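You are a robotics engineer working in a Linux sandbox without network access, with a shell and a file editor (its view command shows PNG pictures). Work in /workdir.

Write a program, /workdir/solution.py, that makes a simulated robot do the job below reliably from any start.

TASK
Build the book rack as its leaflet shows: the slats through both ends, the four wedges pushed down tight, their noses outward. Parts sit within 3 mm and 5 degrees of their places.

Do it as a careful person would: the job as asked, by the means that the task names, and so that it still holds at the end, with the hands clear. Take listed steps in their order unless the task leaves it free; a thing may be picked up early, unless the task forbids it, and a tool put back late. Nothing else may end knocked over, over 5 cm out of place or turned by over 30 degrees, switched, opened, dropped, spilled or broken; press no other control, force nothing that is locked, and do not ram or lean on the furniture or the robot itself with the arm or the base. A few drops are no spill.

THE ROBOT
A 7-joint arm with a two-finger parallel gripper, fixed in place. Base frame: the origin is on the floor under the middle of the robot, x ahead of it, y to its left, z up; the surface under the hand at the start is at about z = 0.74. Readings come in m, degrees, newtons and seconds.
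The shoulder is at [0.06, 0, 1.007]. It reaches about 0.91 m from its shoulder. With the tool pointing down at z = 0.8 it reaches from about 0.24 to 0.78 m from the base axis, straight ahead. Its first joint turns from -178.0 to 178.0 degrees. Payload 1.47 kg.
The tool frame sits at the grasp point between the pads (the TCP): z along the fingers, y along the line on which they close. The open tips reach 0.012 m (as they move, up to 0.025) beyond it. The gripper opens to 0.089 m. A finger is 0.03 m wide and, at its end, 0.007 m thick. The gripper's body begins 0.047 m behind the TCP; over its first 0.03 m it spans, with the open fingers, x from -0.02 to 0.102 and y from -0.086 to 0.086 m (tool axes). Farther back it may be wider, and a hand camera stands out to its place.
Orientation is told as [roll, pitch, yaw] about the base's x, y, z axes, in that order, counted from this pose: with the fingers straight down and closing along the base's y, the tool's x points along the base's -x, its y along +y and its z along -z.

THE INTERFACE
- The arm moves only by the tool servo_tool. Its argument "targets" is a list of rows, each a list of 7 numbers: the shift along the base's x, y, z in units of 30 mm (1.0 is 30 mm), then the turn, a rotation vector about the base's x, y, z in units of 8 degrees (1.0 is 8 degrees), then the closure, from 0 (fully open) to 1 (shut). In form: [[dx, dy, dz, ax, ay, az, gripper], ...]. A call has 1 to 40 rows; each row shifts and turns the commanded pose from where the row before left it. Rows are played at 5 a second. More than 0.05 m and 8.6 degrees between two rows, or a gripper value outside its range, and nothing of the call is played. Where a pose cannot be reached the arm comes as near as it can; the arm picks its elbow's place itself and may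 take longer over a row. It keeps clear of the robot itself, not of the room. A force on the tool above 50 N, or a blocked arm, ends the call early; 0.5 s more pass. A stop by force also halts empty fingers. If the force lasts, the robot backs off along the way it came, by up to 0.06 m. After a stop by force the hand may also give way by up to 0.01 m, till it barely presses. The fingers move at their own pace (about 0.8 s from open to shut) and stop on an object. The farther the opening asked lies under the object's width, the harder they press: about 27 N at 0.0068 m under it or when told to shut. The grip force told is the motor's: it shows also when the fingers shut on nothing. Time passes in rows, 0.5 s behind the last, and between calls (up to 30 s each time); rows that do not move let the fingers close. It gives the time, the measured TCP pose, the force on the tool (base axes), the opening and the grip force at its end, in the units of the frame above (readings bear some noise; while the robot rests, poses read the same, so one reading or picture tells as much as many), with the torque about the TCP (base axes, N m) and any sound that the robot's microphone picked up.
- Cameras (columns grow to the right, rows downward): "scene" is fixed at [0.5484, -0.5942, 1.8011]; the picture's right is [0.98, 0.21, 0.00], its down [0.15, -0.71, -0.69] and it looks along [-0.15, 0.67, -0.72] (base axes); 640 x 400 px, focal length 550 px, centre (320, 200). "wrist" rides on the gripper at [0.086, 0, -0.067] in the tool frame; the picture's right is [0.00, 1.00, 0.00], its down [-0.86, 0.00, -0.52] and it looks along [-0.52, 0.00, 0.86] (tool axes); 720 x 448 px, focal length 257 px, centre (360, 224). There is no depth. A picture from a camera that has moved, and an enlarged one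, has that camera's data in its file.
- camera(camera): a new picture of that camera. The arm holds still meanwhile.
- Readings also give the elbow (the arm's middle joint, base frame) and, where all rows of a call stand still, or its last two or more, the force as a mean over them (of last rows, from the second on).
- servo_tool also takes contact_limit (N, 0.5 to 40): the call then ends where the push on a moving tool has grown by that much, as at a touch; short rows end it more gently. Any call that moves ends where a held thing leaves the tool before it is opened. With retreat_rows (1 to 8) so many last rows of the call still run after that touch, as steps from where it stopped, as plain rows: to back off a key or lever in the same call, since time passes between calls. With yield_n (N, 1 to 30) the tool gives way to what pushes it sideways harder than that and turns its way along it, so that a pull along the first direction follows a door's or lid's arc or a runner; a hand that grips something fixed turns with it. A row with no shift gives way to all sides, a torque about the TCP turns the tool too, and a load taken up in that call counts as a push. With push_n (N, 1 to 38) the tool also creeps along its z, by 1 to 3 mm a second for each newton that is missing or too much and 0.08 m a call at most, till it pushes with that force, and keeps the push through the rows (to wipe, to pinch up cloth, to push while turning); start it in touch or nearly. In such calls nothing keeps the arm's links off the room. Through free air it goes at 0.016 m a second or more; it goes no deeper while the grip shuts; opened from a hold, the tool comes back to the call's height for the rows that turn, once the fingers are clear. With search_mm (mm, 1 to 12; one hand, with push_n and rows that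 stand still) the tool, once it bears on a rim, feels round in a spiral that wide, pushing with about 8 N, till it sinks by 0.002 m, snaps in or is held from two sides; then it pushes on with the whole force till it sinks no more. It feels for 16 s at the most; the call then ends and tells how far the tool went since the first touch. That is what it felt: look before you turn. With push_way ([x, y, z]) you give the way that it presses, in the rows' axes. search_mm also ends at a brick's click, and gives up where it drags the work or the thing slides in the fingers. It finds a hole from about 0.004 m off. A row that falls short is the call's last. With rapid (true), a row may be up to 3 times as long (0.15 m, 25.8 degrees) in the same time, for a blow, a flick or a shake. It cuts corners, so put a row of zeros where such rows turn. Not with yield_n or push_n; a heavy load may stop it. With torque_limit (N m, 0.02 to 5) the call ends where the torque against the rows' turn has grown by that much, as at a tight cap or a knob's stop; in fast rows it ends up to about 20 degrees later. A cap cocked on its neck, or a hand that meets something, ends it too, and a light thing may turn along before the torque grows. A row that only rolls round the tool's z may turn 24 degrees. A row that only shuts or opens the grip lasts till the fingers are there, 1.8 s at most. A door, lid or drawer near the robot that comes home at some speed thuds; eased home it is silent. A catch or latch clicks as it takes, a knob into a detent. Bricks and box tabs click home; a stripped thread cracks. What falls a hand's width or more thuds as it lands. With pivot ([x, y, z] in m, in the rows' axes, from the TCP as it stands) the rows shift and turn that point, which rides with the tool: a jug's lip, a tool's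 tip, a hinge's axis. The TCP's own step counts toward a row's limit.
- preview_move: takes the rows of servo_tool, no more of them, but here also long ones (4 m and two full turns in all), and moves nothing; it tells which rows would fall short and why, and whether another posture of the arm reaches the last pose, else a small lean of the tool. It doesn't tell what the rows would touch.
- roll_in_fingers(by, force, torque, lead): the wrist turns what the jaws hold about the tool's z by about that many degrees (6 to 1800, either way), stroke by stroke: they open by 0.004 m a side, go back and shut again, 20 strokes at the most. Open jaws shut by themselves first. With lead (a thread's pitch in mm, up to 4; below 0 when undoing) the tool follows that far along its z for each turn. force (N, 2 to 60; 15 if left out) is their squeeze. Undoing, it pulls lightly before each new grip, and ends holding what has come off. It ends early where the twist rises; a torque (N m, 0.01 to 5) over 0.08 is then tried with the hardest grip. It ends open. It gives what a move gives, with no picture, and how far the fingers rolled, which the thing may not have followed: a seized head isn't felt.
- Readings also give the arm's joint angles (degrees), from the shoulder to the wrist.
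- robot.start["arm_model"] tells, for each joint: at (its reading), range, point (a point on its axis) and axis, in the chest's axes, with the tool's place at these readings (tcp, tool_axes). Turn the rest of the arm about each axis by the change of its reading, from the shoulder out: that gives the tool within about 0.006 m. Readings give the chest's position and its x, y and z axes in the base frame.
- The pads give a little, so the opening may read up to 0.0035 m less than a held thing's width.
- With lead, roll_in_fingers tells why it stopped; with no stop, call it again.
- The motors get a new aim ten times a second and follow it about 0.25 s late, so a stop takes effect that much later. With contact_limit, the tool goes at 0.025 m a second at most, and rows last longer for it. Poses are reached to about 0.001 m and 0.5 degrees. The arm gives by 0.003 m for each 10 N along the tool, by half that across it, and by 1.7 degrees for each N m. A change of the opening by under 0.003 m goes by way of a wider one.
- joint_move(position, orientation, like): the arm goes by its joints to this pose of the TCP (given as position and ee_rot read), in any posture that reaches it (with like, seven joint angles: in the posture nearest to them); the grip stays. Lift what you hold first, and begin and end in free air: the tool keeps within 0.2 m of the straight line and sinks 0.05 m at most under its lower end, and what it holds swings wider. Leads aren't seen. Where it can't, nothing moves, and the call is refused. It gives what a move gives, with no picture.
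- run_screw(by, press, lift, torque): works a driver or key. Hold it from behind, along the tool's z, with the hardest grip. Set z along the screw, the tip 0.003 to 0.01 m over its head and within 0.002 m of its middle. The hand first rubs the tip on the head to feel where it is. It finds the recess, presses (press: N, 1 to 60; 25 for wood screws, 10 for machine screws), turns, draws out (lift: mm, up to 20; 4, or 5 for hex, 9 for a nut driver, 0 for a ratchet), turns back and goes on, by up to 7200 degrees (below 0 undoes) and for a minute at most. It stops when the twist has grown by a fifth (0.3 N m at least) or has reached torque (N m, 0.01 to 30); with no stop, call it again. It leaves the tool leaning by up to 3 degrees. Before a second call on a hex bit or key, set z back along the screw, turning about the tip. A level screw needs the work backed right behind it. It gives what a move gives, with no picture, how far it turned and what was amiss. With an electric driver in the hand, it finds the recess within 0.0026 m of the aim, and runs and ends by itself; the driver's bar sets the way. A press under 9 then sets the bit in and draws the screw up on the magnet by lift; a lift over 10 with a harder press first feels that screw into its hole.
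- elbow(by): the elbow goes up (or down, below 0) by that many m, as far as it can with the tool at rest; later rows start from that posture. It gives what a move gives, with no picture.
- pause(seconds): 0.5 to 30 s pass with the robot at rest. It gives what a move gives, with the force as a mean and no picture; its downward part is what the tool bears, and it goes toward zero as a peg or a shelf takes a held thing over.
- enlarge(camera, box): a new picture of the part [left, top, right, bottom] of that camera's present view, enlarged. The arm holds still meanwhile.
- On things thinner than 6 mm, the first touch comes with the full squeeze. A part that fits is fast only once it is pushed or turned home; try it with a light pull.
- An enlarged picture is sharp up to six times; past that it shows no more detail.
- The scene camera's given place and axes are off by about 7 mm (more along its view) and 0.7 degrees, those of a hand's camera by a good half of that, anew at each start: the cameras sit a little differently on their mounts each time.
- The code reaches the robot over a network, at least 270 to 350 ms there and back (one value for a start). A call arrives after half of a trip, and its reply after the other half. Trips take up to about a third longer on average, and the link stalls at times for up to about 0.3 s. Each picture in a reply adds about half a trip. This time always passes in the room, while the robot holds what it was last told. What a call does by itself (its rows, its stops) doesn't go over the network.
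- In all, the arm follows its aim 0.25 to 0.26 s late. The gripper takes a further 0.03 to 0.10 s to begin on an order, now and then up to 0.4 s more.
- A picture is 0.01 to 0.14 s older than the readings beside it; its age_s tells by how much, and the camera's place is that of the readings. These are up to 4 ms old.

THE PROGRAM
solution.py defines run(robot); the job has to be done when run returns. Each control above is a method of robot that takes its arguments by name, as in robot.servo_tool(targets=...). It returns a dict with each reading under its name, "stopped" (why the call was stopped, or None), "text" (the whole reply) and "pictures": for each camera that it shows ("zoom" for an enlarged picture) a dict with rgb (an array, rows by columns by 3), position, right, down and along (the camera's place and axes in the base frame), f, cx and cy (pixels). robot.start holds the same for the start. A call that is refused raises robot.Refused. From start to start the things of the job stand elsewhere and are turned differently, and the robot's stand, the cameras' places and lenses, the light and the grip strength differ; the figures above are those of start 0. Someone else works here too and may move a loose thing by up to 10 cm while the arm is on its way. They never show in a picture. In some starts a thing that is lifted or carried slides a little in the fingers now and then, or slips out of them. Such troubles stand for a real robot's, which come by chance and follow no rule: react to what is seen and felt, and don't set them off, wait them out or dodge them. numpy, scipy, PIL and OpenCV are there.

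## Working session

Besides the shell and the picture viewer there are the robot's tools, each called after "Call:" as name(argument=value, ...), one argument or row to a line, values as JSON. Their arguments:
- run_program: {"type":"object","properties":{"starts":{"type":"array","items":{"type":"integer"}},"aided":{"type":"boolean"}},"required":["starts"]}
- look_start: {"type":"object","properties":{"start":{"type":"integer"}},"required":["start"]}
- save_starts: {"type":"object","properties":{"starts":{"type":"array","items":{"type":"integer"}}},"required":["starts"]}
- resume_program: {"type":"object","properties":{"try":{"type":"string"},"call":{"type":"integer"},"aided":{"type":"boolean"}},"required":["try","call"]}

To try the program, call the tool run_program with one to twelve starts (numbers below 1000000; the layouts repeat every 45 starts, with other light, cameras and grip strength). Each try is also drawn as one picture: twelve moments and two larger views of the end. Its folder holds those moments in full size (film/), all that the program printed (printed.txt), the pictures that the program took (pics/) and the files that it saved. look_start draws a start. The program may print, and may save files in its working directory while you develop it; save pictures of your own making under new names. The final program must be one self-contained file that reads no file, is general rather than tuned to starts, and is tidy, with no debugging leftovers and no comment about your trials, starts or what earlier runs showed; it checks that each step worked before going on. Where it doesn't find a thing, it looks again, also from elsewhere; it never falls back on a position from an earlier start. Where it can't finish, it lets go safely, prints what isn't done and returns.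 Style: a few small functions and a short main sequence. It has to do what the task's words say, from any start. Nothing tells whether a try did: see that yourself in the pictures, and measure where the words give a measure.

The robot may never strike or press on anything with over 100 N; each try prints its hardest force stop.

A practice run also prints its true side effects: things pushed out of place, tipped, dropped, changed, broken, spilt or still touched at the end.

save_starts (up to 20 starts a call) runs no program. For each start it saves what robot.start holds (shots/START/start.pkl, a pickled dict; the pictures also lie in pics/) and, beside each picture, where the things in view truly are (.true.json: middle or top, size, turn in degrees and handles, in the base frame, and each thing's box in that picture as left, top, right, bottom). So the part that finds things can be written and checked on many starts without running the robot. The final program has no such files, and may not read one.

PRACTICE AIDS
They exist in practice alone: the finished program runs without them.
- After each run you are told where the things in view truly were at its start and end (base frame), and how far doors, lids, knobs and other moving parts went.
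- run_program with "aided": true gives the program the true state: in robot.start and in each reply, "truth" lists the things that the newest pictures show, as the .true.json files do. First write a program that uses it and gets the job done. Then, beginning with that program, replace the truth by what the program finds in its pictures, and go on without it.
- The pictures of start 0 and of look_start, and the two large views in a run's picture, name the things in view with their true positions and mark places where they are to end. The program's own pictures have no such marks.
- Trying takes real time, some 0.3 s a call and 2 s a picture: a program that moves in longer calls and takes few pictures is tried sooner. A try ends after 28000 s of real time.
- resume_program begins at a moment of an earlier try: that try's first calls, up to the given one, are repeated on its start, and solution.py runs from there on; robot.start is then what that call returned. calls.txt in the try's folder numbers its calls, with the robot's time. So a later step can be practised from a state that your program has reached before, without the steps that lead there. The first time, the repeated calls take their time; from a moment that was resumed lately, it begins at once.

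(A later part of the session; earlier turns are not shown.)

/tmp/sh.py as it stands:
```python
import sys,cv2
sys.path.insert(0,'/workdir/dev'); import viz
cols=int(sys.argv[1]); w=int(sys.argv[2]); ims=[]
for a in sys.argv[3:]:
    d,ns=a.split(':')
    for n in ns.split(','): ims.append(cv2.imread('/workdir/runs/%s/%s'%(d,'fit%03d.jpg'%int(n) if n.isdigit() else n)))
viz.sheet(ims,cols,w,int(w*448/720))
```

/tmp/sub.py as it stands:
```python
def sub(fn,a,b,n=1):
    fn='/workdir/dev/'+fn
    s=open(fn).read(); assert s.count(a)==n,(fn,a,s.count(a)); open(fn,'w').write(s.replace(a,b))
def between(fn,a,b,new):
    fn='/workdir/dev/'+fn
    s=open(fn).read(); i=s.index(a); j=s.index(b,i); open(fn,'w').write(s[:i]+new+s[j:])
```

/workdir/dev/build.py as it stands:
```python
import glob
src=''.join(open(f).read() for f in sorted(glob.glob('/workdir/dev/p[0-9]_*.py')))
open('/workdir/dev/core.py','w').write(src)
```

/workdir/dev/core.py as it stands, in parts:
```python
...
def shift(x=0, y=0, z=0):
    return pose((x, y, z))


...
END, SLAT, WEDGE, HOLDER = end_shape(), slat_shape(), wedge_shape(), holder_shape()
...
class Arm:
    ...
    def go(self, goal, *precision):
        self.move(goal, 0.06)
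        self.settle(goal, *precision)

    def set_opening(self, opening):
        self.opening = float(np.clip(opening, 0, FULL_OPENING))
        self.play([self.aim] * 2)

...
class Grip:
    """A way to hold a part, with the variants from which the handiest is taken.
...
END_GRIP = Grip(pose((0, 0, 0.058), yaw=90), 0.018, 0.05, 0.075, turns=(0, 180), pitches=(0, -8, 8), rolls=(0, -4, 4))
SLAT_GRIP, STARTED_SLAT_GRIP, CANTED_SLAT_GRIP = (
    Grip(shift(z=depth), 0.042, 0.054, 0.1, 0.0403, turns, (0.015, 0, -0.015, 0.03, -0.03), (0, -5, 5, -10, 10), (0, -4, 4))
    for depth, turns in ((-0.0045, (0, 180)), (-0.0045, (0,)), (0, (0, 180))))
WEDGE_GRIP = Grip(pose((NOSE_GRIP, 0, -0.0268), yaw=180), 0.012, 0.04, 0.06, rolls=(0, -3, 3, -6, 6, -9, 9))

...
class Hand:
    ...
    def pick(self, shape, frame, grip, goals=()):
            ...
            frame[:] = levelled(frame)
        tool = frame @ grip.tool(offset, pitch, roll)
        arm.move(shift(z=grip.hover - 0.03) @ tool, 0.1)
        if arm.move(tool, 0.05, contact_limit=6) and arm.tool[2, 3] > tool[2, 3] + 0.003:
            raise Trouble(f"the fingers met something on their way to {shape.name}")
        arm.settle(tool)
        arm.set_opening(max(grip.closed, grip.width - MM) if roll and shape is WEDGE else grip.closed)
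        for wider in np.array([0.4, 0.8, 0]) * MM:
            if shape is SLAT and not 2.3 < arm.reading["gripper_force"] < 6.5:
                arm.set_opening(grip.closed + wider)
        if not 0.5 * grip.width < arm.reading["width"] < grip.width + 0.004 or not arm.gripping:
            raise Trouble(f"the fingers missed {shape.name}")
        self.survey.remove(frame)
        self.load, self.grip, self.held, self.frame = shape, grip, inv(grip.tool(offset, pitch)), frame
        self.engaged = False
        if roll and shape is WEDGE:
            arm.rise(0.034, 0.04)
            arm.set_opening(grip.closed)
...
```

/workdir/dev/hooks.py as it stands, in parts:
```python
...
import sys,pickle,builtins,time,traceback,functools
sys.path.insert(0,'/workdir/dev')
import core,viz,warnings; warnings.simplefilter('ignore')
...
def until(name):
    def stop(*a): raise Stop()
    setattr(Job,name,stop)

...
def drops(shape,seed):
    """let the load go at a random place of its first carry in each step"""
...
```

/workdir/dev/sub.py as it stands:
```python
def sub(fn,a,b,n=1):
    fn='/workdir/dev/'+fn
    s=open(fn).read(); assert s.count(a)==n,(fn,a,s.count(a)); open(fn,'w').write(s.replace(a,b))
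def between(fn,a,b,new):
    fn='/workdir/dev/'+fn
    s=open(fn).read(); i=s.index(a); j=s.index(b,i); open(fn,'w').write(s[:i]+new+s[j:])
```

```bash
cd /workdir/dev; cat > /tmp/e52.py <<'EOF'
import sys; sys.path.insert(0,'/workdir/dev')
from sub import *
f='p6_hand.py'
between(f,'SLAT_GRIP, STARTED_SLAT_GRIP, CANTED','WEDGE_GRIP = ','''LIGHT = 0.0403          # the opening that holds a slat just firmly enough to carry it
SLAT_GRIP, STARTED_SLAT_GRIP, CANTED_SLAT_GRIP = (
    Grip(shift(z=level), 0.042, 0.054, 0.1, closed, turns, (0.015, 0, -0.015, 0.03, -0.03), (0, -5, 5, -10, 10), (0, -4, 4))
    for level, closed, turns in ((-0.0045, LIGHT, (0, 180)), (-0.0045, LIGHT, (0,)), (-0.001, 0.037, (0, 180))))
''')
sub(f,'''            if shape is SLAT and not 2.3 < arm.reading["gripper_force"] < 6.5:
                arm.set_opening(grip.closed + wider)''','''            if grip.closed == LIGHT and not 2.3 < arm.reading["gripper_force"] < 6.5:
                arm.set_opening(LIGHT + wider)''')
EOF
python3 /tmp/e52.py && python3 build.py && python3 -c "import core"; cat > stub_slat.py <<'EOF'
import sys; sys.path.insert(0,'/workdir/dev')
import hooks
def run(robot):
    hooks.drops(hooks.SLAT,int(abs(robot.start['pictures']['scene']['position'][0])*1e5)); hooks.until('fit_wedge'); hooks.go(robot)
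EOF
cp stub_slat.py ../solution.py; cp core.py /tmp/core_055.py
```

```text
(no output)
```

Call:
run_program(
  starts=[135,136,137,138,139,140,141,142,143,144,145,146],
)

```text
start 135: the program ran to its end; ended at 702 s after 318 calls; force stops 0; side effects: none; picture: runs/055_start135/film.png
truly, at the start (base frame, m): rack end middle [0.343, 0.425, 0.802], turned 143.0 degrees; rack end middle [0.633, 0.235, 0.807], turned 41.0 degrees; slat middle [0.137, 0.558, 0.767], turned 55.0 degrees; slat middle [0.205, 0.51, 0.767], turned 55.0 degrees; wedge middle [0.565, 0.005, 0.782], turned -51.0 degrees; wedge middle [0.608, 0.04, 0.782], turned -51.0 degrees; wedge middle [0.651, 0.075, 0.782], turned -51.0 degrees; wedge middle [0.694, 0.109, 0.782], turned -51.0 degrees; slat board middle [0.171, 0.534, 0.75], turned -35.0 degrees; duster middle [-0.045, 0.661, 0.758], its own corners [[-0.045, 0.749, 0.741], [0.067, 0.693, 0.753], [-0.091, 0.529, 0.741], [-0.149, 0.707, 0.741]], 34% lying open
truly, at the end (base frame, m): rack end middle [0.403, 0.228, 0.802], turned 99.0 degrees; rack end middle [0.633, 0.235, 0.807], turned 41.0 degrees; slat middle [0.359, 0.312, 0.783], turned 97.0 degrees; slat middle [0.419, 0.321, 0.783], turned 101.0 degrees; wedge middle [0.565, 0.006, 0.782], turned -51.0 degrees; wedge middle [0.608, 0.04, 0.782], turned -51.0 degrees; wedge middle [0.651, 0.075, 0.782], turned -51.0 degrees; wedge middle [0.694, 0.109, 0.782], turned -51.0 degrees; slat board middle [0.171, 0.534, 0.75], turned -35.0 degrees
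the first slat: dropped on purpose
the second slat: dropped on purpose
the second slat: it slipped out of the fingers

start 136: the program ran to its end; ended at 459 s after 222 calls; force stops 0; side effects: none; picture: runs/055_start136/film.png
truly, at the start (base frame, m): rack end middle [0.177, 0.428, 0.802], turned -74.0 degrees; rack end middle [0.4, 0.445, 0.802], turned -39.0 degrees; slat middle [0.064, 0.661, 0.767], turned 48.0 degrees; slat middle [0.127, 0.604, 0.767], turned 48.0 degrees; wedge middle [0.508, 0.146, 0.782], turned -56.0 degrees; wedge middle [0.553, 0.177, 0.782], turned -56.0 degrees; wedge middle [0.599, 0.207, 0.782], turned -56.0 degrees; wedge middle [0.645, 0.238, 0.782], turned -56.0 degrees; slat board middle [0.096, 0.633, 0.75], turned -42.0 degrees
truly, at the end (base frame, m): rack end middle [0.177, 0.428, 0.802], turned -74.0 degrees; rack end middle [0.476, 0.41, 0.802], turned -48.0 degrees; slat middle [0.394, 0.455, 0.783], turned 131.0 degrees; slat middle [0.439, 0.497, 0.783], turned 134.0 degrees; wedge middle [0.508, 0.146, 0.782], turned -56.0 degrees; wedge middle [0.553, 0.177, 0.782], turned -56.0 degrees; wedge middle [0.599, 0.207, 0.782], turned -56.0 degrees; wedge middle [0.645, 0.238, 0.782], turned -56.0 degrees; wedge board middle [0.553, 0.258, 0.759], turned -56.0 degrees
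the first slat: dropped on purpose
the second slat: dropped on purpose

start 137: the program ran to its end; ended at 465 s after 213 calls; force stops 0; side effects: none; picture: runs/055_start137/film.png
truly, at the start (base frame, m): rack end middle [0.329, 0.512, 0.802], turned -45.0 degrees; rack end middle [0.434, 0.382, 0.802], turned 39.0 degrees; slat middle [0.055, 0.638, 0.767], turned 45.0 degrees; slat middle [0.15, 0.487, 0.746], turned 49.0 degrees; wedge middle [0.521, 0.027, 0.782], turned -40.0 degrees; wedge middle [0.557, 0.069, 0.782], turned -40.0 degrees; wedge middle [0.592, 0.111, 0.782], turned -40.0 degrees; wedge middle [0.628, 0.153, 0.782], turned -40.0 degrees
truly, at the end (base frame, m): rack end middle [0.329, 0.512, 0.802], turned -45.0 degrees; rack end middle [0.303, 0.289, 0.802], turned 26.0 degrees; slat middle [0.37, 0.357, 0.783], turned -155.0 degrees; slat middle [0.398, 0.299, 0.783], turned -154.0 degrees; wedge middle [0.521, 0.027, 0.782], turned -40.0 degrees; wedge middle [0.557, 0.069, 0.782], turned -40.0 degrees; wedge middle [0.592, 0.111, 0.782], turned -40.0 degrees; wedge middle [0.628, 0.153, 0.782], turned -40.0 degrees
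the first slat: dropped on purpose
the second slat: dropped on purpose

start 138: the program ran to its end; ended at 428 s after 208 calls; force stops 0; side effects: none; picture: runs/055_start138/film.png
truly, at the start (base frame, m): rack end middle [0.384, 0.406, 0.802], turned -109.0 degrees; rack end middle [0.647, 0.273, 0.807], turned 176.0 degrees; slat middle [0.237, 0.629, 0.767], turned 47.0 degrees; slat middle [0.299, 0.572, 0.767], turned 47.0 degrees; wedge middle [0.643, 0.042, 0.782], turned -49.0 degrees; wedge middle [0.684, 0.078, 0.782], turned -49.0 degrees; wedge middle [0.726, 0.114, 0.782], turned -49.0 degrees; wedge middle [0.767, 0.15, 0.782], turned -49.0 degrees; slat board middle [0.268, 0.601, 0.75], turned -43.0 degrees
truly, at the end (base frame, m): rack end middle [0.459, 0.269, 0.802], turned -91.0 degrees; rack end middle [0.647, 0.273, 0.807], turned 176.0 degrees; slat middle [0.43, 0.359, 0.783], turned 88.0 degrees; slat middle [0.492, 0.358, 0.783], turned 90.0 degrees; wedge middle [0.643, 0.042, 0.782], turned -49.0 degrees; wedge middle [0.684, 0.078, 0.782], turned -49.0 degrees; wedge middle [0.726, 0.114, 0.782], turned -49.0 degrees; wedge middle [0.767, 0.15, 0.782], turned -49.0 degrees
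the first slat: dropped on purpose
the second slat: dropped on purpose

start 139: the program ran to its end; ended at 515 s after 244 calls; force stops 0; side effects: none; picture: runs/055_start139/film.png
truly, at the start (base frame, m): rack end middle [0.33, 0.548, 0.802], turned -175.0 degrees; rack end middle [0.334, 0.311, 0.802], turned -130.0 degrees; slat middle [0.078, 0.66, 0.767], turned 51.0 degrees; slat middle [0.144, 0.607, 0.767], turned 51.0 degrees; wedge middle [0.516, 0.028, 0.782], turned -29.0 degrees; wedge middle [0.542, 0.076, 0.782], turned -29.0 degrees; wedge middle [0.569, 0.124, 0.782], turned -29.0 degrees; wedge middle [0.596, 0.172, 0.782], turned -29.0 degrees; wedge board middle [0.505, 0.148, 0.759], turned -29.0 degrees
truly, at the end (base frame, m): rack end middle [0.484, 0.425, 0.802], turned 145.0 degrees; rack end middle [0.334, 0.311, 0.802], turned -130.0 degrees; slat middle [0.393, 0.451, 0.783], turned 144.0 degrees; slat middle [0.427, 0.503, 0.783], turned 146.0 degrees; wedge middle [0.516, 0.028, 0.782], turned -29.0 degrees; wedge middle [0.542, 0.076, 0.782], turned -29.0 degrees; wedge middle [0.569, 0.124, 0.782], turned -29.0 degrees; wedge middle [0.596, 0.172, 0.782], turned -29.0 degrees; wedge board middle [0.505, 0.148, 0.759], turned -29.0 degrees
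the first slat: dropped on purpose
the second slat: dropped on purpose

start 140: the program ran to its end; ended at 496 s after 235 calls; force stops 0; side effects: none; picture: runs/055_start140/film.png
truly, at the start (base frame, m): rack end middle [0.332, 0.45, 0.802], turned -64.0 degrees; rack end middle [0.426, 0.254, 0.802], turned -95.0 degrees; slat middle [0.179, 0.6, 0.767], turned 45.0 degrees; slat middle [0.239, 0.541, 0.767], turned 45.0 degrees; wedge middle [0.64, 0.057, 0.782], turned -50.0 degrees; wedge middle [0.682, 0.092, 0.782], turned -50.0 degrees; wedge middle [0.724, 0.127, 0.782], turned -50.0 degrees; wedge middle [0.766, 0.163, 0.782], turned -50.0 degrees; slat board middle [0.209, 0.57, 0.75], turned -45.0 degrees
truly, at the end (base frame, m): rack end middle [0.399, 0.504, 0.802], turned -33.0 degrees; rack end middle [0.426, 0.254, 0.802], turned -95.0 degrees; slat middle [0.491, 0.481, 0.783], turned 146.0 degrees; slat middle [0.456, 0.428, 0.783], turned 148.0 degrees; wedge middle [0.64, 0.057, 0.782], turned -50.0 degrees; wedge middle [0.682, 0.092, 0.782], turned -50.0 degrees; wedge middle [0.724, 0.127, 0.782], turned -50.0 degrees; wedge middle [0.766, 0.163, 0.782], turned -50.0 degrees; slat board middle [0.209, 0.57, 0.75], turned -45.0 degrees
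the first slat: dropped on purpose
the second slat: dropped on purpose

start 141: the program ran to its end; ended at 543 s after 264 calls; force stops 0; side effects: none; picture: runs/055_start141/film.png
truly, at the start (base frame, m): rack end middle [0.188, 0.514, 0.802], turned 100.0 degrees; rack end middle [0.34, 0.422, 0.802], turned 123.0 degrees; slat middle [0.077, 0.749, 0.767], turned 46.0 degrees; slat middle [0.286, 0.688, 0.752], turned 127.0 degrees; wedge middle [0.523, 0.2, 0.782], turned -57.0 degrees; wedge middle [0.569, 0.23, 0.782], turned -57.0 degrees; wedge middle [0.615, 0.26, 0.782], turned -57.0 degrees; wedge middle [0.661, 0.29, 0.782], turned -57.0 degrees
truly, at the end (base frame, m): rack end middle [0.188, 0.514, 0.802], turned 100.0 degrees; rack end middle [0.291, 0.35, 0.802], turned -146.0 degrees; slat middle [0.347, 0.426, 0.783], turned 33.0 degrees; slat middle [0.383, 0.373, 0.783], turned 34.0 degrees; wedge middle [0.523, 0.2, 0.782], turned -57.0 degrees; wedge middle [0.569, 0.23, 0.782], turned -57.0 degrees; wedge middle [0.615, 0.26, 0.782], turned -57.0 degrees; wedge middle [0.661, 0.29, 0.782], turned -57.0 degrees; wedge board middle [0.57, 0.311, 0.759], turned -57.0 degrees
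the first slat: it slipped out of the fingers
the first slat: it slipped out of the fingers
the second slat: dropped on purpose

start 142: the program ran to its end; ended at 769 s after 340 calls; force stops 0; side effects: none; picture: runs/055_start142/film.png
truly, at the start (base frame, m): rack end middle [0.511, 0.421, 0.802], turned 62.0 degrees; rack end middle [0.502, 0.133, 0.807], turned -114.0 degrees; slat middle [0.205, 0.593, 0.767], turned 44.0 degrees; slat middle [0.283, 0.449, 0.746], turned -136.0 degrees; wedge middle [0.638, -0.028, 0.782], turned -43.0 degrees; wedge middle [0.676, 0.012, 0.782], turned -43.0 degrees; wedge middle [0.713, 0.053, 0.782], turned -43.0 degrees; wedge middle [0.751, 0.093, 0.782], turned -43.0 degrees; slat board middle [0.234, 0.563, 0.75], turned -46.0 degrees
truly, at the end (base frame, m): rack end middle [0.449, 0.472, 0.802], turned 133.0 degrees; rack end middle [0.502, 0.133, 0.807], turned -114.0 degrees; slat middle [0.487, 0.385, 0.783], turned 134.0 degrees; slat middle [0.533, 0.429, 0.783], turned 133.0 degrees; wedge middle [0.638, -0.028, 0.782], turned -43.0 degrees; wedge middle [0.676, 0.012, 0.782], turned -43.0 degrees; wedge middle [0.713, 0.053, 0.782], turned -43.0 degrees; wedge middle [0.751, 0.093, 0.782], turned -43.0 degrees; slat board middle [0.234, 0.563, 0.75], turned -46.0 degrees
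the first slat: the hand cannot get at a slat
the first slat: dropped on purpose
the first slat: the fingers met something on their way to a slat
the first slat: the fingers met something on their way to a slat
the first slat: the fingers met something on their way to a slat
the first slat: the fingers met something on their way to a slat
the second slat: dropped on purpose

start 143: the program ran to its end; ended at 673 s after 323 calls; force stops 0; side effects: none; picture: runs/055_start143/film.png
truly, at the start (base frame, m): rack end middle [0.386, 0.427, 0.802], turned -52.0 degrees; rack end middle [0.518, 0.191, 0.811], turned 119.0 degrees; slat middle [0.228, 0.619, 0.767], turned 41.0 degrees; slat middle [0.283, 0.556, 0.767], turned 41.0 degrees; wedge middle [0.602, 0.111, 0.782], turned -44.0 degrees; wedge middle [0.64, 0.15, 0.782], turned -44.0 degrees; wedge middle [0.679, 0.189, 0.782], turned -44.0 degrees; wedge middle [0.717, 0.229, 0.782], turned -44.0 degrees; wedge board middle [0.624, 0.229, 0.759], turned -44.0 degrees
truly, at the end (base frame, m): rack end middle [0.303, 0.371, 0.802], turned 16.0 degrees; rack end middle [0.518, 0.191, 0.811], turned 119.0 degrees; slat middle [0.38, 0.426, 0.783], turned 15.0 degrees; slat middle [0.398, 0.366, 0.783], turned 17.0 degrees; wedge middle [0.602, 0.111, 0.782], turned -44.0 degrees; wedge middle [0.64, 0.15, 0.782], turned -44.0 degrees; wedge middle [0.679, 0.189, 0.782], turned -44.0 degrees; wedge middle [0.717, 0.229, 0.782], turned -44.0 degrees; slat board middle [0.254, 0.589, 0.75], turned -50.0 degrees
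the first end: an end is not in the fingers as it was
the first slat: dropped on purpose
the first slat: it slipped out of the fingers
the first slat: it slipped out of the fingers
the second slat: dropped on purpose
the second slat: it slipped out of the fingers

start 144: the program ran to its end; ended at 520 s after 246 calls; force stops 0; side effects: none; picture: runs/055_start144/film.png
truly, at the start (base frame, m): rack end middle [0.195, 0.466, 0.802], turned 49.0 degrees; rack end middle [0.416, 0.379, 0.802], turned -148.0 degrees; slat middle [0.093, 0.682, 0.767], turned 46.0 degrees; slat middle [0.154, 0.624, 0.767], turned 46.0 degrees; wedge middle [0.542, 0.109, 0.782], turned -46.0 degrees; wedge middle [0.581, 0.147, 0.782], turned -46.0 degrees; wedge middle [0.621, 0.185, 0.782], turned -46.0 degrees; wedge middle [0.66, 0.223, 0.782], turned -46.0 degrees
truly, at the end (base frame, m): rack end middle [0.195, 0.466, 0.802], turned 49.0 degrees; rack end middle [0.496, 0.403, 0.802], turned -48.0 degrees; slat middle [0.414, 0.449, 0.783], turned 131.0 degrees; slat middle [0.461, 0.491, 0.783], turned 132.0 degrees; wedge middle [0.542, 0.109, 0.782], turned -46.0 degrees; wedge middle [0.581, 0.147, 0.782], turned -46.0 degrees; wedge middle [0.621, 0.185, 0.782], turned -46.0 degrees; wedge middle [0.66, 0.223, 0.782], turned -46.0 degrees; wedge board middle [0.567, 0.227, 0.759], turned -46.0 degrees
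the first slat: dropped on purpose
the first slat: the fingers met something on their way to a slat
the second slat: dropped on purpose

start 145: the program ran to its end; ended at 416 s after 210 calls; force stops 0; side effects: none; picture: runs/055_start145/film.png
truly, at the start (base frame, m): rack end middle [0.386, 0.392, 0.802], turned -146.0 degrees; rack end middle [0.525, 0.254, 0.807], turned -69.0 degrees; slat middle [0.201, 0.665, 0.767], turned 64.0 degrees; slat middle [0.276, 0.627, 0.767], turned 64.0 degrees; wedge middle [0.619, 0.175, 0.782], turned -48.0 degrees; wedge middle [0.659, 0.213, 0.782], turned -48.0 degrees; wedge middle [0.7, 0.25, 0.782], turned -48.0 degrees; wedge middle [0.74, 0.287, 0.782], turned -48.0 degrees
truly, at the end (base frame, m): rack end middle [0.319, 0.402, 0.802], turned -163.0 degrees; rack end middle [0.525, 0.254, 0.807], turned -69.0 degrees; slat middle [0.395, 0.46, 0.783], turned 17.0 degrees; slat middle [0.414, 0.398, 0.783], turned 18.0 degrees; wedge middle [0.619, 0.175, 0.782], turned -48.0 degrees; wedge middle [0.659, 0.213, 0.782], turned -48.0 degrees; wedge middle [0.7, 0.25, 0.782], turned -48.0 degrees; wedge middle [0.74, 0.287, 0.782], turned -48.0 degrees
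the first slat: dropped on purpose
the second slat: dropped on purpose

start 146: the program ran to its end; ended at 486 s after 211 calls; force stops 0; side effects: none; picture: runs/055_start146/film.png
truly, at the start (base frame, m): rack end middle [0.357, 0.375, 0.802], turned -159.0 degrees; rack end middle [0.435, 0.126, 0.811], turned 24.0 degrees; slat middle [0.068, 0.64, 0.767], turned 51.0 degrees; slat middle [0.134, 0.587, 0.767], turned 51.0 degrees; wedge middle [0.524, 0.064, 0.782], turned -47.0 degrees; wedge middle [0.564, 0.102, 0.782], turned -47.0 degrees; wedge middle [0.605, 0.139, 0.782], turned -47.0 degrees; wedge middle [0.645, 0.177, 0.782], turned -47.0 degrees; slat board middle [0.101, 0.614, 0.75], turned -39.0 degrees; duster middle [-0.115, 0.732, 0.758], its own corners [[-0.116, 0.819, 0.741], [-0.004, 0.764, 0.753], [-0.161, 0.6, 0.741], [-0.22, 0.778, 0.741]], 34% lying open
truly, at the end (base frame, m): rack end middle [0.452, 0.371, 0.802], turned -39.0 degrees; rack end middle [0.435, 0.126, 0.811], turned 24.0 degrees; slat middle [0.363, 0.403, 0.783], turned 140.0 degrees; slat middle [0.402, 0.452, 0.783], turned 142.0 degrees; wedge middle [0.524, 0.064, 0.782], turned -47.0 degrees; wedge middle [0.564, 0.102, 0.782], turned -47.0 degrees; wedge middle [0.605, 0.139, 0.782], turned -47.0 degrees; wedge middle [0.645, 0.177, 0.782], turned -47.0 degrees; wedge board middle [0.551, 0.182, 0.759], turned -47.0 degrees
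the first slat: dropped on purpose
the second slat: dropped on purpose
```

```bash
cd /workdir/runs; grep -v "route" 055_start142/log.txt | cut -c1-190 | sed -n 24,135p
```

```text
   ends [511.3 420.7 741. 0. 0. 62. ] [505.8 130.4 746.4 -4.7 0.2 65.8] slats [283.6 449.3 747.4 0.6 0. 43.6] [283.6 449.3 747.5 0.7 -0. 43.6] wedges 4
> stand_first_end c38
 > free [283.6 449.3 747.4 0.6 0. 43.6] c38
 > free [283.6 449.3 747.5 0.7 -0. 43.6] c38
 > pick an end [511.3 420.7 741. 0. 0. 62. ] c38
   fit 16 an end 0.65 off [ 0.1 0.4 -0.2 -0. 0.1 -0. ] pose [511. 420.9 740.8 -0. 0.1 62. ]
   held: width 0.0179 grip 27.9 [ 0. -0. 83. 180. 0. -90.]
 > put [452. 468. 740. 0. 0. -46.] c45
  > carry [452. 468. 740. 0. 0. -46.] c45
   fit 17 an end 0.65 off [-0.1 -0.1 -0.3 -0. 0.2 -0.1] pose [452.2 466.2 756. -0.1 -0. -46.3]
   c51 t128 servo 4 {'cont': 3} at [452.4 469. 824.3] [0.0, -0.2, -136.2] F [0.6, -0.2, -1.6]  w 0.0179 stopped in row 4: TOUCH 
   fit 18 an end 0.69 off [ 0.3 -0. -0.1 0.2 -0.2 -0.1] pose [452.3 468.5 740.9 -0. -0.1 -46.3]
> look_around 0 c55
   survey end 0.67 end 0.66 holder 0.59 slat 0.76 slat 0.76 board 0.33 board 0.31 board 0.37 board 0.65 | t156
   ends [452.5 468.1 741.1 0. 0. -46.2] [506. 130.3 746. -4.7 0.1 65.9] slats [283.6 449.2 747.1 0.4 -0. 43.6] [283.6 449.3 747.4 0.9 -0.1 43.6] wedges 4
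> fit_slat -1 c68
 > stand_first_end c68
 > pick a slat [ 283.6 449.2 747.1 -0.4 0. -136.4] c68
  > free [ 283.6 449.2 747.1 -0.4 0. -136.4] c68
PRINT the first slat: the hand cannot get at a slat
> let_go the hand cannot get at a slat c68
> look_around 1 c70
   survey end 0.69 end 0.70 holder 0.58 slat 0.77 slat 0.73 slat 0.77 slat 0.76 slat 0.76 slat 0.73 slat 0.73 slat 0.73 board 0.67 | t192
   ends [452.4 468.2 741.2 0. 0. -46.3] [505.8 130.4 746.4 -4.6 0.1 65.8] slats [283.7 449.4 747.3 0.2 0. 43.6] [205.4 593.1 767.5 -0.8 -0. 44.1] wedges 4
> fit_slat -1 c83
 > stand_first_end c83
 > pick a slat [205.4 593.1 767.5 -0.8 -0. 44.1] c83
  > free [205.4 593.1 767.5 -0.8 -0. 44.1] c83
   fit 19 a slat 0.78 off [ 0.6 -0.2 -0.1 -0.2 0. -0. ] pose [ 204.8 592.9 767.5 0.6 0. -135.9]
   opening 40.3 -> 42.0 F 8.2
   opening 40.7 -> 42.0 F 8.0
   opening 41.1 -> 42.0 F 3.2
   held: width 0.042 grip 3.2 [ 15. 0. 19.2 180. 0. 180. ]
 > carry [527.1 298.9 846.2 0. -8. 133.7] c93
   DROP at 0.48 [294.3 386.4 809.8 -0. -6.4 152.2]
PRINT the first slat: dropped on purpose
> let_go dropped on purpose c95
> look_around 2 c97
   survey end 0.67 end 0.66 holder 0.58 slat 0.64 slat 0.64 slat 0.64 slat 0.65 slat 0.65 slat 0.65 slat 0.65 slat 0.65 board 0.51 | t257
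   ends [452.4 468.1 741.1 0. 0. -46.3] [505.9 130.3 746.1 -4.7 0.1 65.9] slats [283.5 449.3 747. 0.1 -0. 43.6] [283.5 449.3 747.1 0.1 -0. 43.6] wedges 4
> fit_slat -1 c110
 > stand_first_end c110
 > pick a slat [ 283.5 449.3 747. -0.1 0. -136.4] c110
  > free [ 283.5 449.3 747. -0.1 0. -136.4] c110
   fit 20 a slat 0.65 off [ 0.1 0. -0.2 0.1 0.1 -0. ] pose [ 283.5 449.3 746.8 -0.  0.1 -136.4]
   c116 t282 servo 11 {'cont': 6} at [262. 428.7 786.4] [-0.3, -0.2, -136.2] F [0.0, -0.6, 1.2]  w 0.0542 stopped in row 8: TOUCH 
PRINT the first slat: the fingers met something on their way to a slat
> let_go the fingers met something on their way to a slat c116
> look_around 3 c118
   survey end 0.68 end 0.66 holder 0.58 slat 0.64 slat 0.64 slat 0.65 slat 0.64 slat 0.64 slat 0.64 slat 0.64 slat 0.65 board 0.51 | t308
   ends [452.4 468. 741.2 0. 0. -46.2] [505.8 130.4 746.6 -4.7 0.2 65.8] slats [283.6 449.3 747.1 0.2 -0. 43.6] [283.5 449.2 747.4 0.7 -0.1 43.6] wedges 4
> fit_slat -1 c131
 > stand_first_end c131
 > pick a slat [ 283.6 449.3 747.1 -0.2 0. -136.4] c131
  > free [ 283.6 449.3 747.1 -0.2 0. -136.4] c131
   fit 21 a slat 0.63 off [-0.2 -0.1 -0.2 0.1 0.1 -0. ] pose [ 283.7 449.5 747. -0.1 0.1 -136.4]
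   c137 t334 servo 11 {'cont': 6} at [263.2 429.2 787.4] [-0.2, -4.9, -136.3] F [0.4, -0.5, 2.1]  w 0.0537 stopped in row 8: TOUCH 
PRINT the first slat: the fingers met something on their way to a slat
> let_go the fingers met something on their way to a slat c137
> look_around 4 c139
   survey end 0.65 end 0.67 holder 0.56 slat 0.64 slat 0.64 slat 0.63 slat 0.63 slat 0.63 slat 0.63 slat 0.63 slat 0.63 board 0.49 | t360
   ends [452.6 468. 740.9 0. 0. -46.2] [505.9 130.3 746.1 -4.7 0.1 65.8] slats [283.5 449.4 747. 0.9 -0.1 43.6] [283.5 449.3 747.1 0.8 -0.2 43.6] wedges 4
> fit_slat -1 c152
 > stand_first_end c152
 > pick a slat [ 283.5 449.4 747. -0.9 0.1 -136.4] c152
  > free [ 283.5 449.4 747. -0.9 0.1 -136.4] c152
   fit 22 a slat 0.68 off [ 0.2 0.2 -0.2 0.4 0.1 0. ] pose [ 283.5 449.1 746.8 -0.5 0.2 -136.4]
   c158 t386 servo 11 {'cont': 6} at [260.8 424.5 789. ] [-4.0, 10.1, -136.6] F [-1.4, 0.3, 0.9]  w 0.054 stopped in row 8: TOUCH 
PRINT the first slat: the fingers met something on their way to a slat
> let_go the fingers met something on their way to a slat c158
> look_around 5 c160
   survey end 0.69 end 0.68 holder 0.56 slat 0.63 slat 0.63 slat 0.63 slat 0.64 slat 0.64 slat 0.63 slat 0.64 slat 0.64 board 0.50 | t414
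   ends [452.3 468.1 741. 0. 0. -46.3] [505.9 130.2 746.1 -4.6 0. 65.8] slats [283.5 449.2 747. -0.1 -0.1 43.6] [283.5 449.2 747.1 -0.1 -0.1 43.6] wedges 4
> fit_slat -1 c173
 > stand_first_end c173
 > pick a slat [ 283.5 449.2 747.  0.1 0.1 -136.4] c173
  > free [ 283.5 449.2 747.  0.1 0.1 -136.4] c173
   fit 23 a slat 0.67 off [-0. 0. -0.4 0.2 0.1 -0. ] pose [ 283.6 449.2 746.6 0.2 0.2 -136.4]
   c179 t438 servo 11 {'cont': 6} at [259.3 425.4 788.9] [-4.0, 10.0, -136.4] F [-1.0, -0.5, 1.5]  w 0.054 stopped in row 9: TOUCH 
PRINT the first slat: the fingers met something on their way to a slat
> let_go the fingers met something on their way to a slat c179
> look_around 6 c181
   survey end 0.68 end 0.67 holder 0.58 slat 0.64 slat 0.67 slat 0.74 slat 0.74 slat 0.74 slat 0.67 slat 0.66 slat 0.68 board 0.66 | t466
   ends [452.7 468.1 740.9 0. 0. -46.2] [506.2 130.2 746.1 -4.7 0.2 65.9] slats [283.9 449.4 746.9 0.1 -0. 43.6] [250.7 430.8 758.8 -0.1 0.2 166.7] wedges 4
> fit_slat -1 c194
 > stand_first_end c194
 > pick a slat [250.7 430.8 758.8 -0.1 0.2 166.7] c194
  > free [250.7 430.8 758.8 -0.1 0.2 166.7] c194
   fit 24 a slat 0.78 off [-0.5 0.2 -0.1 0.1 0.1 -0.1] pose [250.2 431.1 758.7 0.2 -0.1 -13.4]
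   opening 40.3 -> 41.9 F 5.1
   held: width 0.0419 grip 5.1 [ 15. 0. 19.2 180. 0. 180. ]
 > carry [527.8 299. 845.9 0. -8. 133.8] c201
   fit 25 a slat 0.77 off [ 0.7 0. -0.2 -0. -0.3 -0.1] pose [526.2 300.5 845.9 -0. -8. 133.6]
   fit 26 an end 0.77 off [-0.6 -0.1 -0.1 -0. 0. -0. ] pose [452.2 468.5 740.9 -0. 0. -46.2]
   fit 27 a slat 0.81 off [ 0. -0. 0.2 -0. 0.1 0. ] pose [540.9 327.9 786.4 0.2 0.1 133.8]
   base [-0.1 0.3 -0.1 -0.7 -2.1 4. ] w 0.0419 5.2 slat [-58.2 1.1 1.7 -0.1 0.7 -0.4]
 > push_slat -1 0.06 c210
   ft [-0.1 -0.2 1. 0.1 1.4 -9. ] w 0.0419 4.6 slat [-27. 1.4 1.1 -0.1 0.6 -0.4]
   fit 28 a slat 0.72 off [-0. 0. -0. -0. -0.3 -0. ] pose [507.7 360.9 786.5 0. 0.5 133.3]
   bare 26.5
   ft [ 0.2 -0.1 -1.2 1.5 -1.4 -5. ] w 0.0419 5.5 slat [-14.2 1. 0.2 -0.1 0.3 -0.4]
   fit 29 a slat 0.63 off [ 0. -0. 0.3 -0. -0.7 -0. ] pose [499.2 370.3 786.3 0. -0.2 133.3]
   bare 13.0
   ft [-0.1 -0.6 0.5 -2.1 -0.8 -7. ] w 0.0419 5.4 slat [ 4.1 1.4 0.7 -0.1 -0.2 -0.6]
   fit 30 a slat 0.59 off [-0.1 0. -0.5 -0. 0.2 0. ] pose [486.2 383.4 785.8 -0. 0.1 133.3]
   bare -0.2
   fit 31 an end 0.76 off [ 0.5 0. 0.1 -0. -0. -0.7] pose [449.6 470.4 740.9 -0. -0. -47.4]
   fit 32 a slat 0.80 off [-0.4 0. -2. 0. -1.5 -0.1] pose [486.5 383. 784.1 -0.1 -1.5 133.2]
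> look_around 0 c226
   survey end 0.64 end 0.67 holder 0.58 slat 0.77 board 0.68 | t562
   ends [449.7 470. 741.2 0. 0. -47.3] [505.9 130.3 746.3 -4.6 0.2 65.8] slats [283.6 449.4 747.2 0.3 -0. 43.6] wedges 4
> fit_slat 1 c239
```

```bash
cd /workdir/runs; grep -v "route" 055_start143/log.txt | cut -c1-190 | sed -n 24,110p
```

```text
   ends [517.9 191.4 748.5 0. 0. 119. ] [386.1 428. 740.9 0. 0. 127.7] slats [228.5 619.6 768.1 -1. 0. 40.9] [283.3 556.4 767.8 -0.5 -0.1 40.8] wedges 4
> stand_first_end c38
 > free [228.5 619.6 768.1 -1. 0. 40.9] c38
 > free [283.3 556.4 767.8 -0.5 -0.1 40.8] c38
 > pick an end [386.1 428. 740.9 0. 0. 127.7] c38
   fit 16 an end 0.68 off [-0.4 0.3 -0.4 0.2 -0.1 -0.1] pose [386.1 427.5 740.4 0.2 -0.1 127.7]
   held: width 0.0182 grip 27.5 [ 0. -0. 83. 180. 0. -90.]
 > put [312. 380. 740. 0. 0. 13.] c46
  > carry [312. 380. 740. 0. 0. 13.] c46
   fit 17 an end 0.09 off [-0.1 0.4 0.8 -0. 0.2 0. ] pose [313.8 381.2 756.9 0. -0.3 12.7]
   fit 18 an end 0.11 off [ 0.1 5.6 1.8 -1.4 -0. -0.1] pose [312.7 386.3 757.9 -1.4 -0.5 12.6]
   fit 19 an end 0.31 off [ 0.1 32.7 2.3 16.1 0.1 -0.2] pose [306.7 412.7 758.5 16.2 -0.3 12.5]
   fit 20 an end 0.14 off [-0.1 16. 1.3 5.5 -0. 0.1] pose [310.2 396.4 757.4 5.6 -0.5 12.9]
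   fit 21 an end 0.15 off [ 0.1 17.5 0.9 7.3 0.1 -0.1] pose [310.1 397.9 749. 7.4 -0.4 12.6]
   fit 22 an end 0.17 off [ 0. 15.9 6. 6.5 -0.1 -0. ] pose [310.4 396.3 746.1 6.6 -0.5 12.7]
   fit 23 an end 0.15 off [-0.1 16.8 -3.7 8.8 0. 0. ] pose [310.1 397.2 728.4 8.9 -0.4 12.8]
   fit 24 an end 0.24 off [-6.2 -5.2 5.9 -1.6 5.2 2.8] pose [308.9 374.4 761.9 -1.5 4.8 15.5]
   fit 25 an end 0.15 off [-5.8 2.7 2.7 1.4 4.3 2.7] pose [307.6 382.1 750.8 1.5 3.9 15.5]
   fit 26 an end 0.18 off [-3.2 16.4 4.9 8.3 2. 1.8] pose [307.1 396.1 745. 8.4 1.4 14.7]
   fit 27 an end 0.24 off [-7.8 19.8 -3.2 10.5 4.7 2.5] pose [301.9 398.4 728.9 10.6 4. 15.7]
PRINT the first end: an end is not in the fingers as it was
> let_go an end is not in the fingers as it was c50
 > put [386.1 427.5 740.4 0.2 -0.1 127.7] c50
  > carry [386.1 427.5 740.4 0.2 -0.1 127.7] c50
   fit 28 an end 0.09 off [ 0. -0.1 0.6 0. -0.2 -0. ] pose [386.9 428. 756.3 -0.1 -0.3 127.3]
   fit 29 an end 0.13 off [-0. 4.1 4.8 2.8 -0.1 -0. ] pose [383.6 425.4 760.5 2.6 -0.2 127.4]
   fit 30 an end 0.29 off [ -0.1 -31.7 1.3 -15.6 0.1 -0.1] pose [412.1 447.1 757.1 -15.7 -0.1 127.3]
   fit 31 an end 0.14 off [ 0.2 -15.9 1.4 -5.4 0.1 0.2] pose [399.3 437.6 757.2 -5.6 -0. 127.6]
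   fit 32 an end 0.17 off [ 0. -16. -1.7 -6.6 0. 0. ] pose [399.4 437.6 746.1 -6.7 -0.1 127.4]
   fit 33 an end 0.20 off [ 0.1 -25.4 -1. -11.3 0.1 0.1] pose [406.8 443.3 738.7 -11.4 -0.1 127.4]
   fit 34 an end 0.18 off [ -0.1 -18.7 -3.3 -11.7 0. -0. ] pose [401.7 439.1 728.4 -11.8 -0.1 127.3]
   fit 35 an end 0.23 off [ 6.8 5.8 5.4 2.1 -5.7 3.3] pose [378. 429.7 761.2 1.8 -5.9 130.5]
   fit 36 an end 0.16 off [ 3.9 -16.6 3.5 -6.7 -2.8 1.7] pose [397.5 441. 751.3 -6.9 -2.9 129.2]
   fit 37 an end 0.17 off [ 8.5 -13.3 -3.1 -6.1 -5.7 2.8] pose [392.1 442.7 736.7 -6.4 -5.6 130.4]
   fit 38 an end 0.24 off [ 8.5 -20.2 -2.4 -11.1 -5. 2.9] pose [397.7 446.9 729.4 -11.4 -4.8 130.7]
   c54 t126 servo 2 {'cont': 3} at [386.7 427.8 838.8] [0.0, 0.0, -142.7] F [-1.5, -0.3, -2.2]  w 0.0182 stopped in row 1: TOUCH 
> look_around 1 c56
   survey end 0.21 end 0.71 end 0.21 end 0.70 holder 0.58 slat 0.75 slat 0.73 slat 0.75 slat 0.75 slat 0.75 slat 0.73 slat 0.72 slat 0.73 board 0.66 | t151
   ends [412.7 448.3 740.5 0. 0. -52.6] [518. 191.2 748. 0. 0. 119. ] slats [226.9 621.5 767.5 -1.2 0.1 40.2] [280.8 557.5 767.6 -0.5 -0.2 40.1] wedges 4
> stand_first_end c69
 > free [226.9 621.5 767.5 -1.2 0.1 40.2] c69
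 > free [280.8 557.5 767.6 -0.5 -0.2 40.1] c69
 > pick an end [412.7 448.3 740.5 0. 0. -52.6] c69
   fit 39 an end 0.69 off [-0.3 0.3 -0.2 -0.1 -0.1 -0.1] pose [412.7 448. 740.3 -0.1 -0.1 127.3]
   held: width 0.018 grip 28.9 [ 0. -0. 83. 180. 0. -90.]
 > put [308. 372. 740. 0. 0. 16.] c76
  > carry [308. 372. 740. 0. 0. 16.] c76
   fit 40 an end 0.65 off [ 0.2 -0.3 -0.1 -0.1 -0.1 -0.2] pose [308.2 372.8 755.7 -0.1 0.1 16. ]
   c81 t192 servo 4 {'cont': 3} at [308.2 372.3 823.7] [-0.1, 0.0, -73.9] F [0.1, -0.2, -1.2]  w 0.018 stopped in row 4: TOUCH 
   fit 41 an end 0.68 off [ 0.2 0.3 -0.5 0. 0. 0.3] pose [308.4 372.4 740.1 -0.1 0.1 16.3]
> look_around 0 c85
   survey end 0.69 end 0.71 holder 0.58 slat 0.75 slat 0.73 board 0.66 | t220
   ends [308.2 373.4 740.4 0. 0. 16.4] [517.9 191.4 748.5 0. 0. 119. ] slats [226.7 621.6 767.7 -1. 0. 40.2] [280.6 557.6 767.6 -0.4 -0.1 40.1] wedges 4
> fit_slat -1 c98
 > stand_first_end c98
 > pick a slat [ 280.6 557.6 767.6 0.4 0.1 -139.9] c98
  > free [ 280.6 557.6 767.6 0.4 0.1 -139.9] c98
   fit 42 a slat 0.79 off [ 0.7 0.8 -0.8 0. 0. 0. ] pose [ 280.5 556.6 766.9 0.4 0.1 -139.9]
   opening 40.3 -> 41.8 F 3.9
   held: width 0.0418 grip 3.9 [ 15. 0. 19.2 180. 0. 180. ]
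 > carry [ 492.9 361.9 845.4 0. -8. -163.6] c105
   DROP at 0.40 [ 426.4 528. 791.3 0. -4.3 -152.6]
PRINT the first slat: dropped on purpose
> let_go dropped on purpose c107
> look_around 1 c109
   survey end 0.68 end 0.73 holder 0.60 slat 0.75 slat 0.71 slat 0.75 slat 0.75 slat 0.75 slat 0.72 slat 0.72 slat 0.72 board 0.66 | t274
   ends [308.1 373.3 740.6 0. 0. 16.3] [517.8 191.5 748.6 0. 0. 118.9] slats [226.9 621.4 768.3 -1.3 0. 40.2] [364.9 541.2 752.2 6. 1.1 34.2] wedges 4
> fit_slat -1 c122
 > stand_first_end c122
 > park a slat [ 364.9 541.2 752.2 -6. -1.1 -145.8] c122
  > pick a slat [ 364.9 541.2 752.2 -6. -1.1 -145.8] c122
   > free [ 364.9 541.2 752.2 -6. -1.1 -145.8] c122
   fit 43 a slat 0.80 off [ 0.4 0.5 -0.1 -1.6 0.3 -0.1] pose [ 364.8 540.6 752.1 -7.6 -0.9 -145.9]
   opening 40.3 -> 42.4 F 6.0
   held: width 0.0424 grip 6.0 [ 30. 0. 19.2 180. 0. 180. ]
  > put [ 424. 504. 746. 0. 0. -116.] c129
   > carry [ 424. 504. 746. 0. 0. -116.] c129
   fit 44 a slat 0.80 off [ 0.4 0.3 0. -0. -0.5 -0.1] pose [ 424.1 504.1 760.7 -0.3 -0.4 -116.2]
   c135 t312 servo 4 {'cont': 3} at [411.7 477.8 764.1] [0.1, 0.6, -116.1] F [-0.3, 0.1, -1.4]  w 0.0419 stopped in row 4: TOUCH 
 > pick a slat [ 425.1 504.5 745.3 0.1 0.1 -116.2] c137
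  > free [ 425.1 504.5 745.3 0.1 0.1 -116.2] c137
   fit 45 a slat 0.84 off [-0.3 -0.3 0.7 0. 0. -0. ] pose [ 425. 504.8 746.  0.1 0.1 -116.2]
   opening 40.3 -> 42.2 F 5.5
   held: width 0.0422 grip 5.5 [ 15. 0. 19.2 180. 0. 180. ]
 > carry [ 492.8 361.7 845.6 0. -8. -163.7] c145
   c147 t334 servo 13 {} at [418.5 488.8 781.3] [-0.1, 0.0, -116.2] F [0.1, 0.5, 0.0]  w 0.0396 stopped in row 2: the held thing left the tool 
PRINT the first slat: it slipped out of the fingers
```

```bash
cd /workdir; rm -f /tmp/m.png; python3 /tmp/sh.py 3 500 055_start143:17,19,24,28,30,40; grep -c . runs/055_start143/log.txt; grep -v route runs/055_start143/log.txt | sed -n 110,175p | cut -c1-170 | grep -v "free"
```

```text
235
PRINT the first slat: it slipped out of the fingers
> let_go it slipped out of the fingers c147
> look_around 2 c149
   survey end 0.70 end 0.73 holder 0.59 slat 0.79 slat 0.75 slat 0.79 slat 0.78 slat 0.79 slat 0.75 slat 0.75 slat 0.75 board 0.67 | t360
   ends [308.1 373.5 740.2 0. 0. 16.4] [518.1 191.5 748.3 0. 0. 119.1] slats [422.4 505.8 746.2 -0.6 -0.1 66.6] [226.8 621.8 767.9 -1.2 -0. 40.1] wedges 4
> fit_slat -1 c162
 > stand_first_end c162
 > pick a slat [ 422.4 505.8 746.2 0.6 0.1 -113.4] c162
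   fit 46 a slat 0.85 off [ 0.7 0.4 0. -0.2 0. -0. ] pose [ 422.4 505. 746.2 0.4 0.1 -113.4]
   opening 40.3 -> 42.1 F 6.0
   held: width 0.0421 grip 6.0 [ 15. 0. 19.2 180. 0. 180. ]
 > carry [ 492.8 362.2 845.2 0. -8. -163.6] c169
   c171 t392 servo 14 {} at [471.6 381.5 849.6] [0.0, -5.0, -147.1] F [0.4, 0.4, 1.0]  w 0.0396 stopped in row 10: the held thing left the tool 
PRINT the first slat: it slipped out of the fingers
> let_go it slipped out of the fingers c171
> look_around 3 c173
   survey end 0.70 end 0.70 holder 0.59 slat 0.78 slat 0.76 slat 0.78 slat 0.78 slat 0.78 slat 0.76 slat 0.76 slat 0.76 board 0.66 | t418
   ends [308.2 373.5 740.4 0. 0. 16.4] [518. 191.5 748.6 0. 0. 118.9] slats [442.6 465.1 746.2 -0.7 -0.1 66.7] [227. 621.6 768. -1. -0.1 40.1] wedges 4
> fit_slat -1 c186
 > stand_first_end c186
 > pick a slat [ 442.6 465.1 746.2 0.7 0.1 -113.3] c186
   fit 47 a slat 0.84 off [ 0.9 0.4 -0. -0.3 0.1 -0. ] pose [ 442.6 464.1 746.2 0.4 0.2 -113.3]
   opening 40.3 -> 41.7 F 5.5
   held: width 0.0417 grip 5.5 [ 15. 0. 19.2 180. 0. 180. ]
 > carry [ 493. 362.2 845.4 0. -8. -163.6] c193
   fit 48 a slat 0.78 off [-0.1 0.2 -0.3 -0. 0.2 -0.2] pose [ 492.3 361.3 845. -0.4 -7.7 -163.4]
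   fit 49 an end 0.72 off [-0.1 -0.8 0. 0. -0. -0. ] pose [308.3 372.6 740.4 0. -0. 16.4]
   fit 50 a slat 0.83 off [ 0. 0. 0.1 -0. 0. 0. ] pose [ 474.5 387.3 784.6 -0.5 0.2 -163.4]
   base [-0.5 -0.5 -0.8 2.2 0.4 2. ] w 0.0417 5.6 slat [-59.9 0.4 1.7 -0.1 0.7 -0.2]
 > push_slat -1 0.06 c202
   ft [ 0.8 0.2 0.7 -4.4 -0.8 -2.1] w 0.0417 5.4 slat [-27.7 1.1 0.4 -0.1 0.6 -0.2]
   fit 51 a slat 0.71 off [-0.1 0. -0. 0. -0.4 0. ] pose [ 430.2 372.7 785.6 -0.2 0.2 -163.8]
   bare 29.3
   ft [ 0.5 0.8 0.6 -4.3 -4. -1. ] w 0.0417 5.9 slat [-14.4 0.9 0. -0.1 0.2 -0.2]
   fit 52 a slat 0.65 off [-0.2 -0. 0. 0. 0.1 0. ] pose [ 417.3 369.2 785.7 -0.2 0.3 -163.8]
   bare 17.0
   ft [ 1. 0.5 -0.1 -2.2 -0.4 2. ] w 0.0417 5.9 slat [ 4.6 0.8 0.1 -0.1 0.3 -0.2]
   fit 53 a slat 0.58 off [-0.1 -0. -0.1 0. -0.2 0. ] pose [ 399.2 364. 785. -0.2 0.1 -163.8]
   bare -0.2
   fit 54 an end 0.77 off [ 0.7 0.2 0. 0.1 -0. -1.3] pose [304.9 371.3 740.5 0.1 -0. 14.9]
   fit 55 a slat 0.79 off [-0.6 -0.6 -1.5 0.1 -1.8 0. ] pose [ 399.4 364.7 784. -0. -1.7 -163.8]
> look_around 0 c217
   survey end 0.65 end 0.70 holder 0.59 slat 0.75 board 0.67 | t496
   ends [304.9 371.9 740.6 0. 0. 15.1] [517.9 191.6 748.7 0. 0. 119.1] slats [226.8 621.6 767.9 -1.1 0.1 40.2] wedges 4
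> fit_slat 1 c230
 > pick a slat [ 226.8 621.6 767.9 1.1 -0.1 -139.8] c230
   fit 56 a slat 0.78 off [ 0.5 0.5 -1. -0.4 0.1 -0.1] pose [ 226.7 620.8 766.8 0.7 0. -139.9]
   opening 40.3 -> 41.8 F 5.8
   held: width 0.0418 grip 5.8 [ 15. 0. 19.2 180. 0. 180. ]
 > carry [ 456.6 477.9 845.6 0. -8. -164.9] c237
   DROP at 0.12 [ 240.4 620.7 783.7 0. -0.2 -140.5]
PRINT the second slat: dropped on purpose
> let_go dropped on purpose c239
> look_around 1 c241
   survey end 0.65 end 0.73 holder 0.60 slat 0.76 slat 0.76 slat 0.76 slat 0.76 board 0.68 | t546
   ends [304.8 371.8 740.5 0. 0. 15. ] [517.8 191.5 748.5 0. 0. 119. ] slats [226.4 621.8 768. -1.1 -0. 38. ] wedges 4
> fit_slat 1 c254
 > pick a slat [ 226.4 621.8 768.  1.1 0. -142. ] c254
   fit 57 a slat 0.78 off [ 0.5 0.6 -1.2 -0.3 0. -0. ] pose [ 226.4 621. 766.7 0.8 0.1 -142.1]
   opening 40.3 -> 42.1 F 5.6
   held: width 0.0421 grip 5.6 [ 15. 0. 19.2 180. 0. 180. ]
 > carry [ 456.5 477.7 845.5 0. -8. -165. ] c261
```

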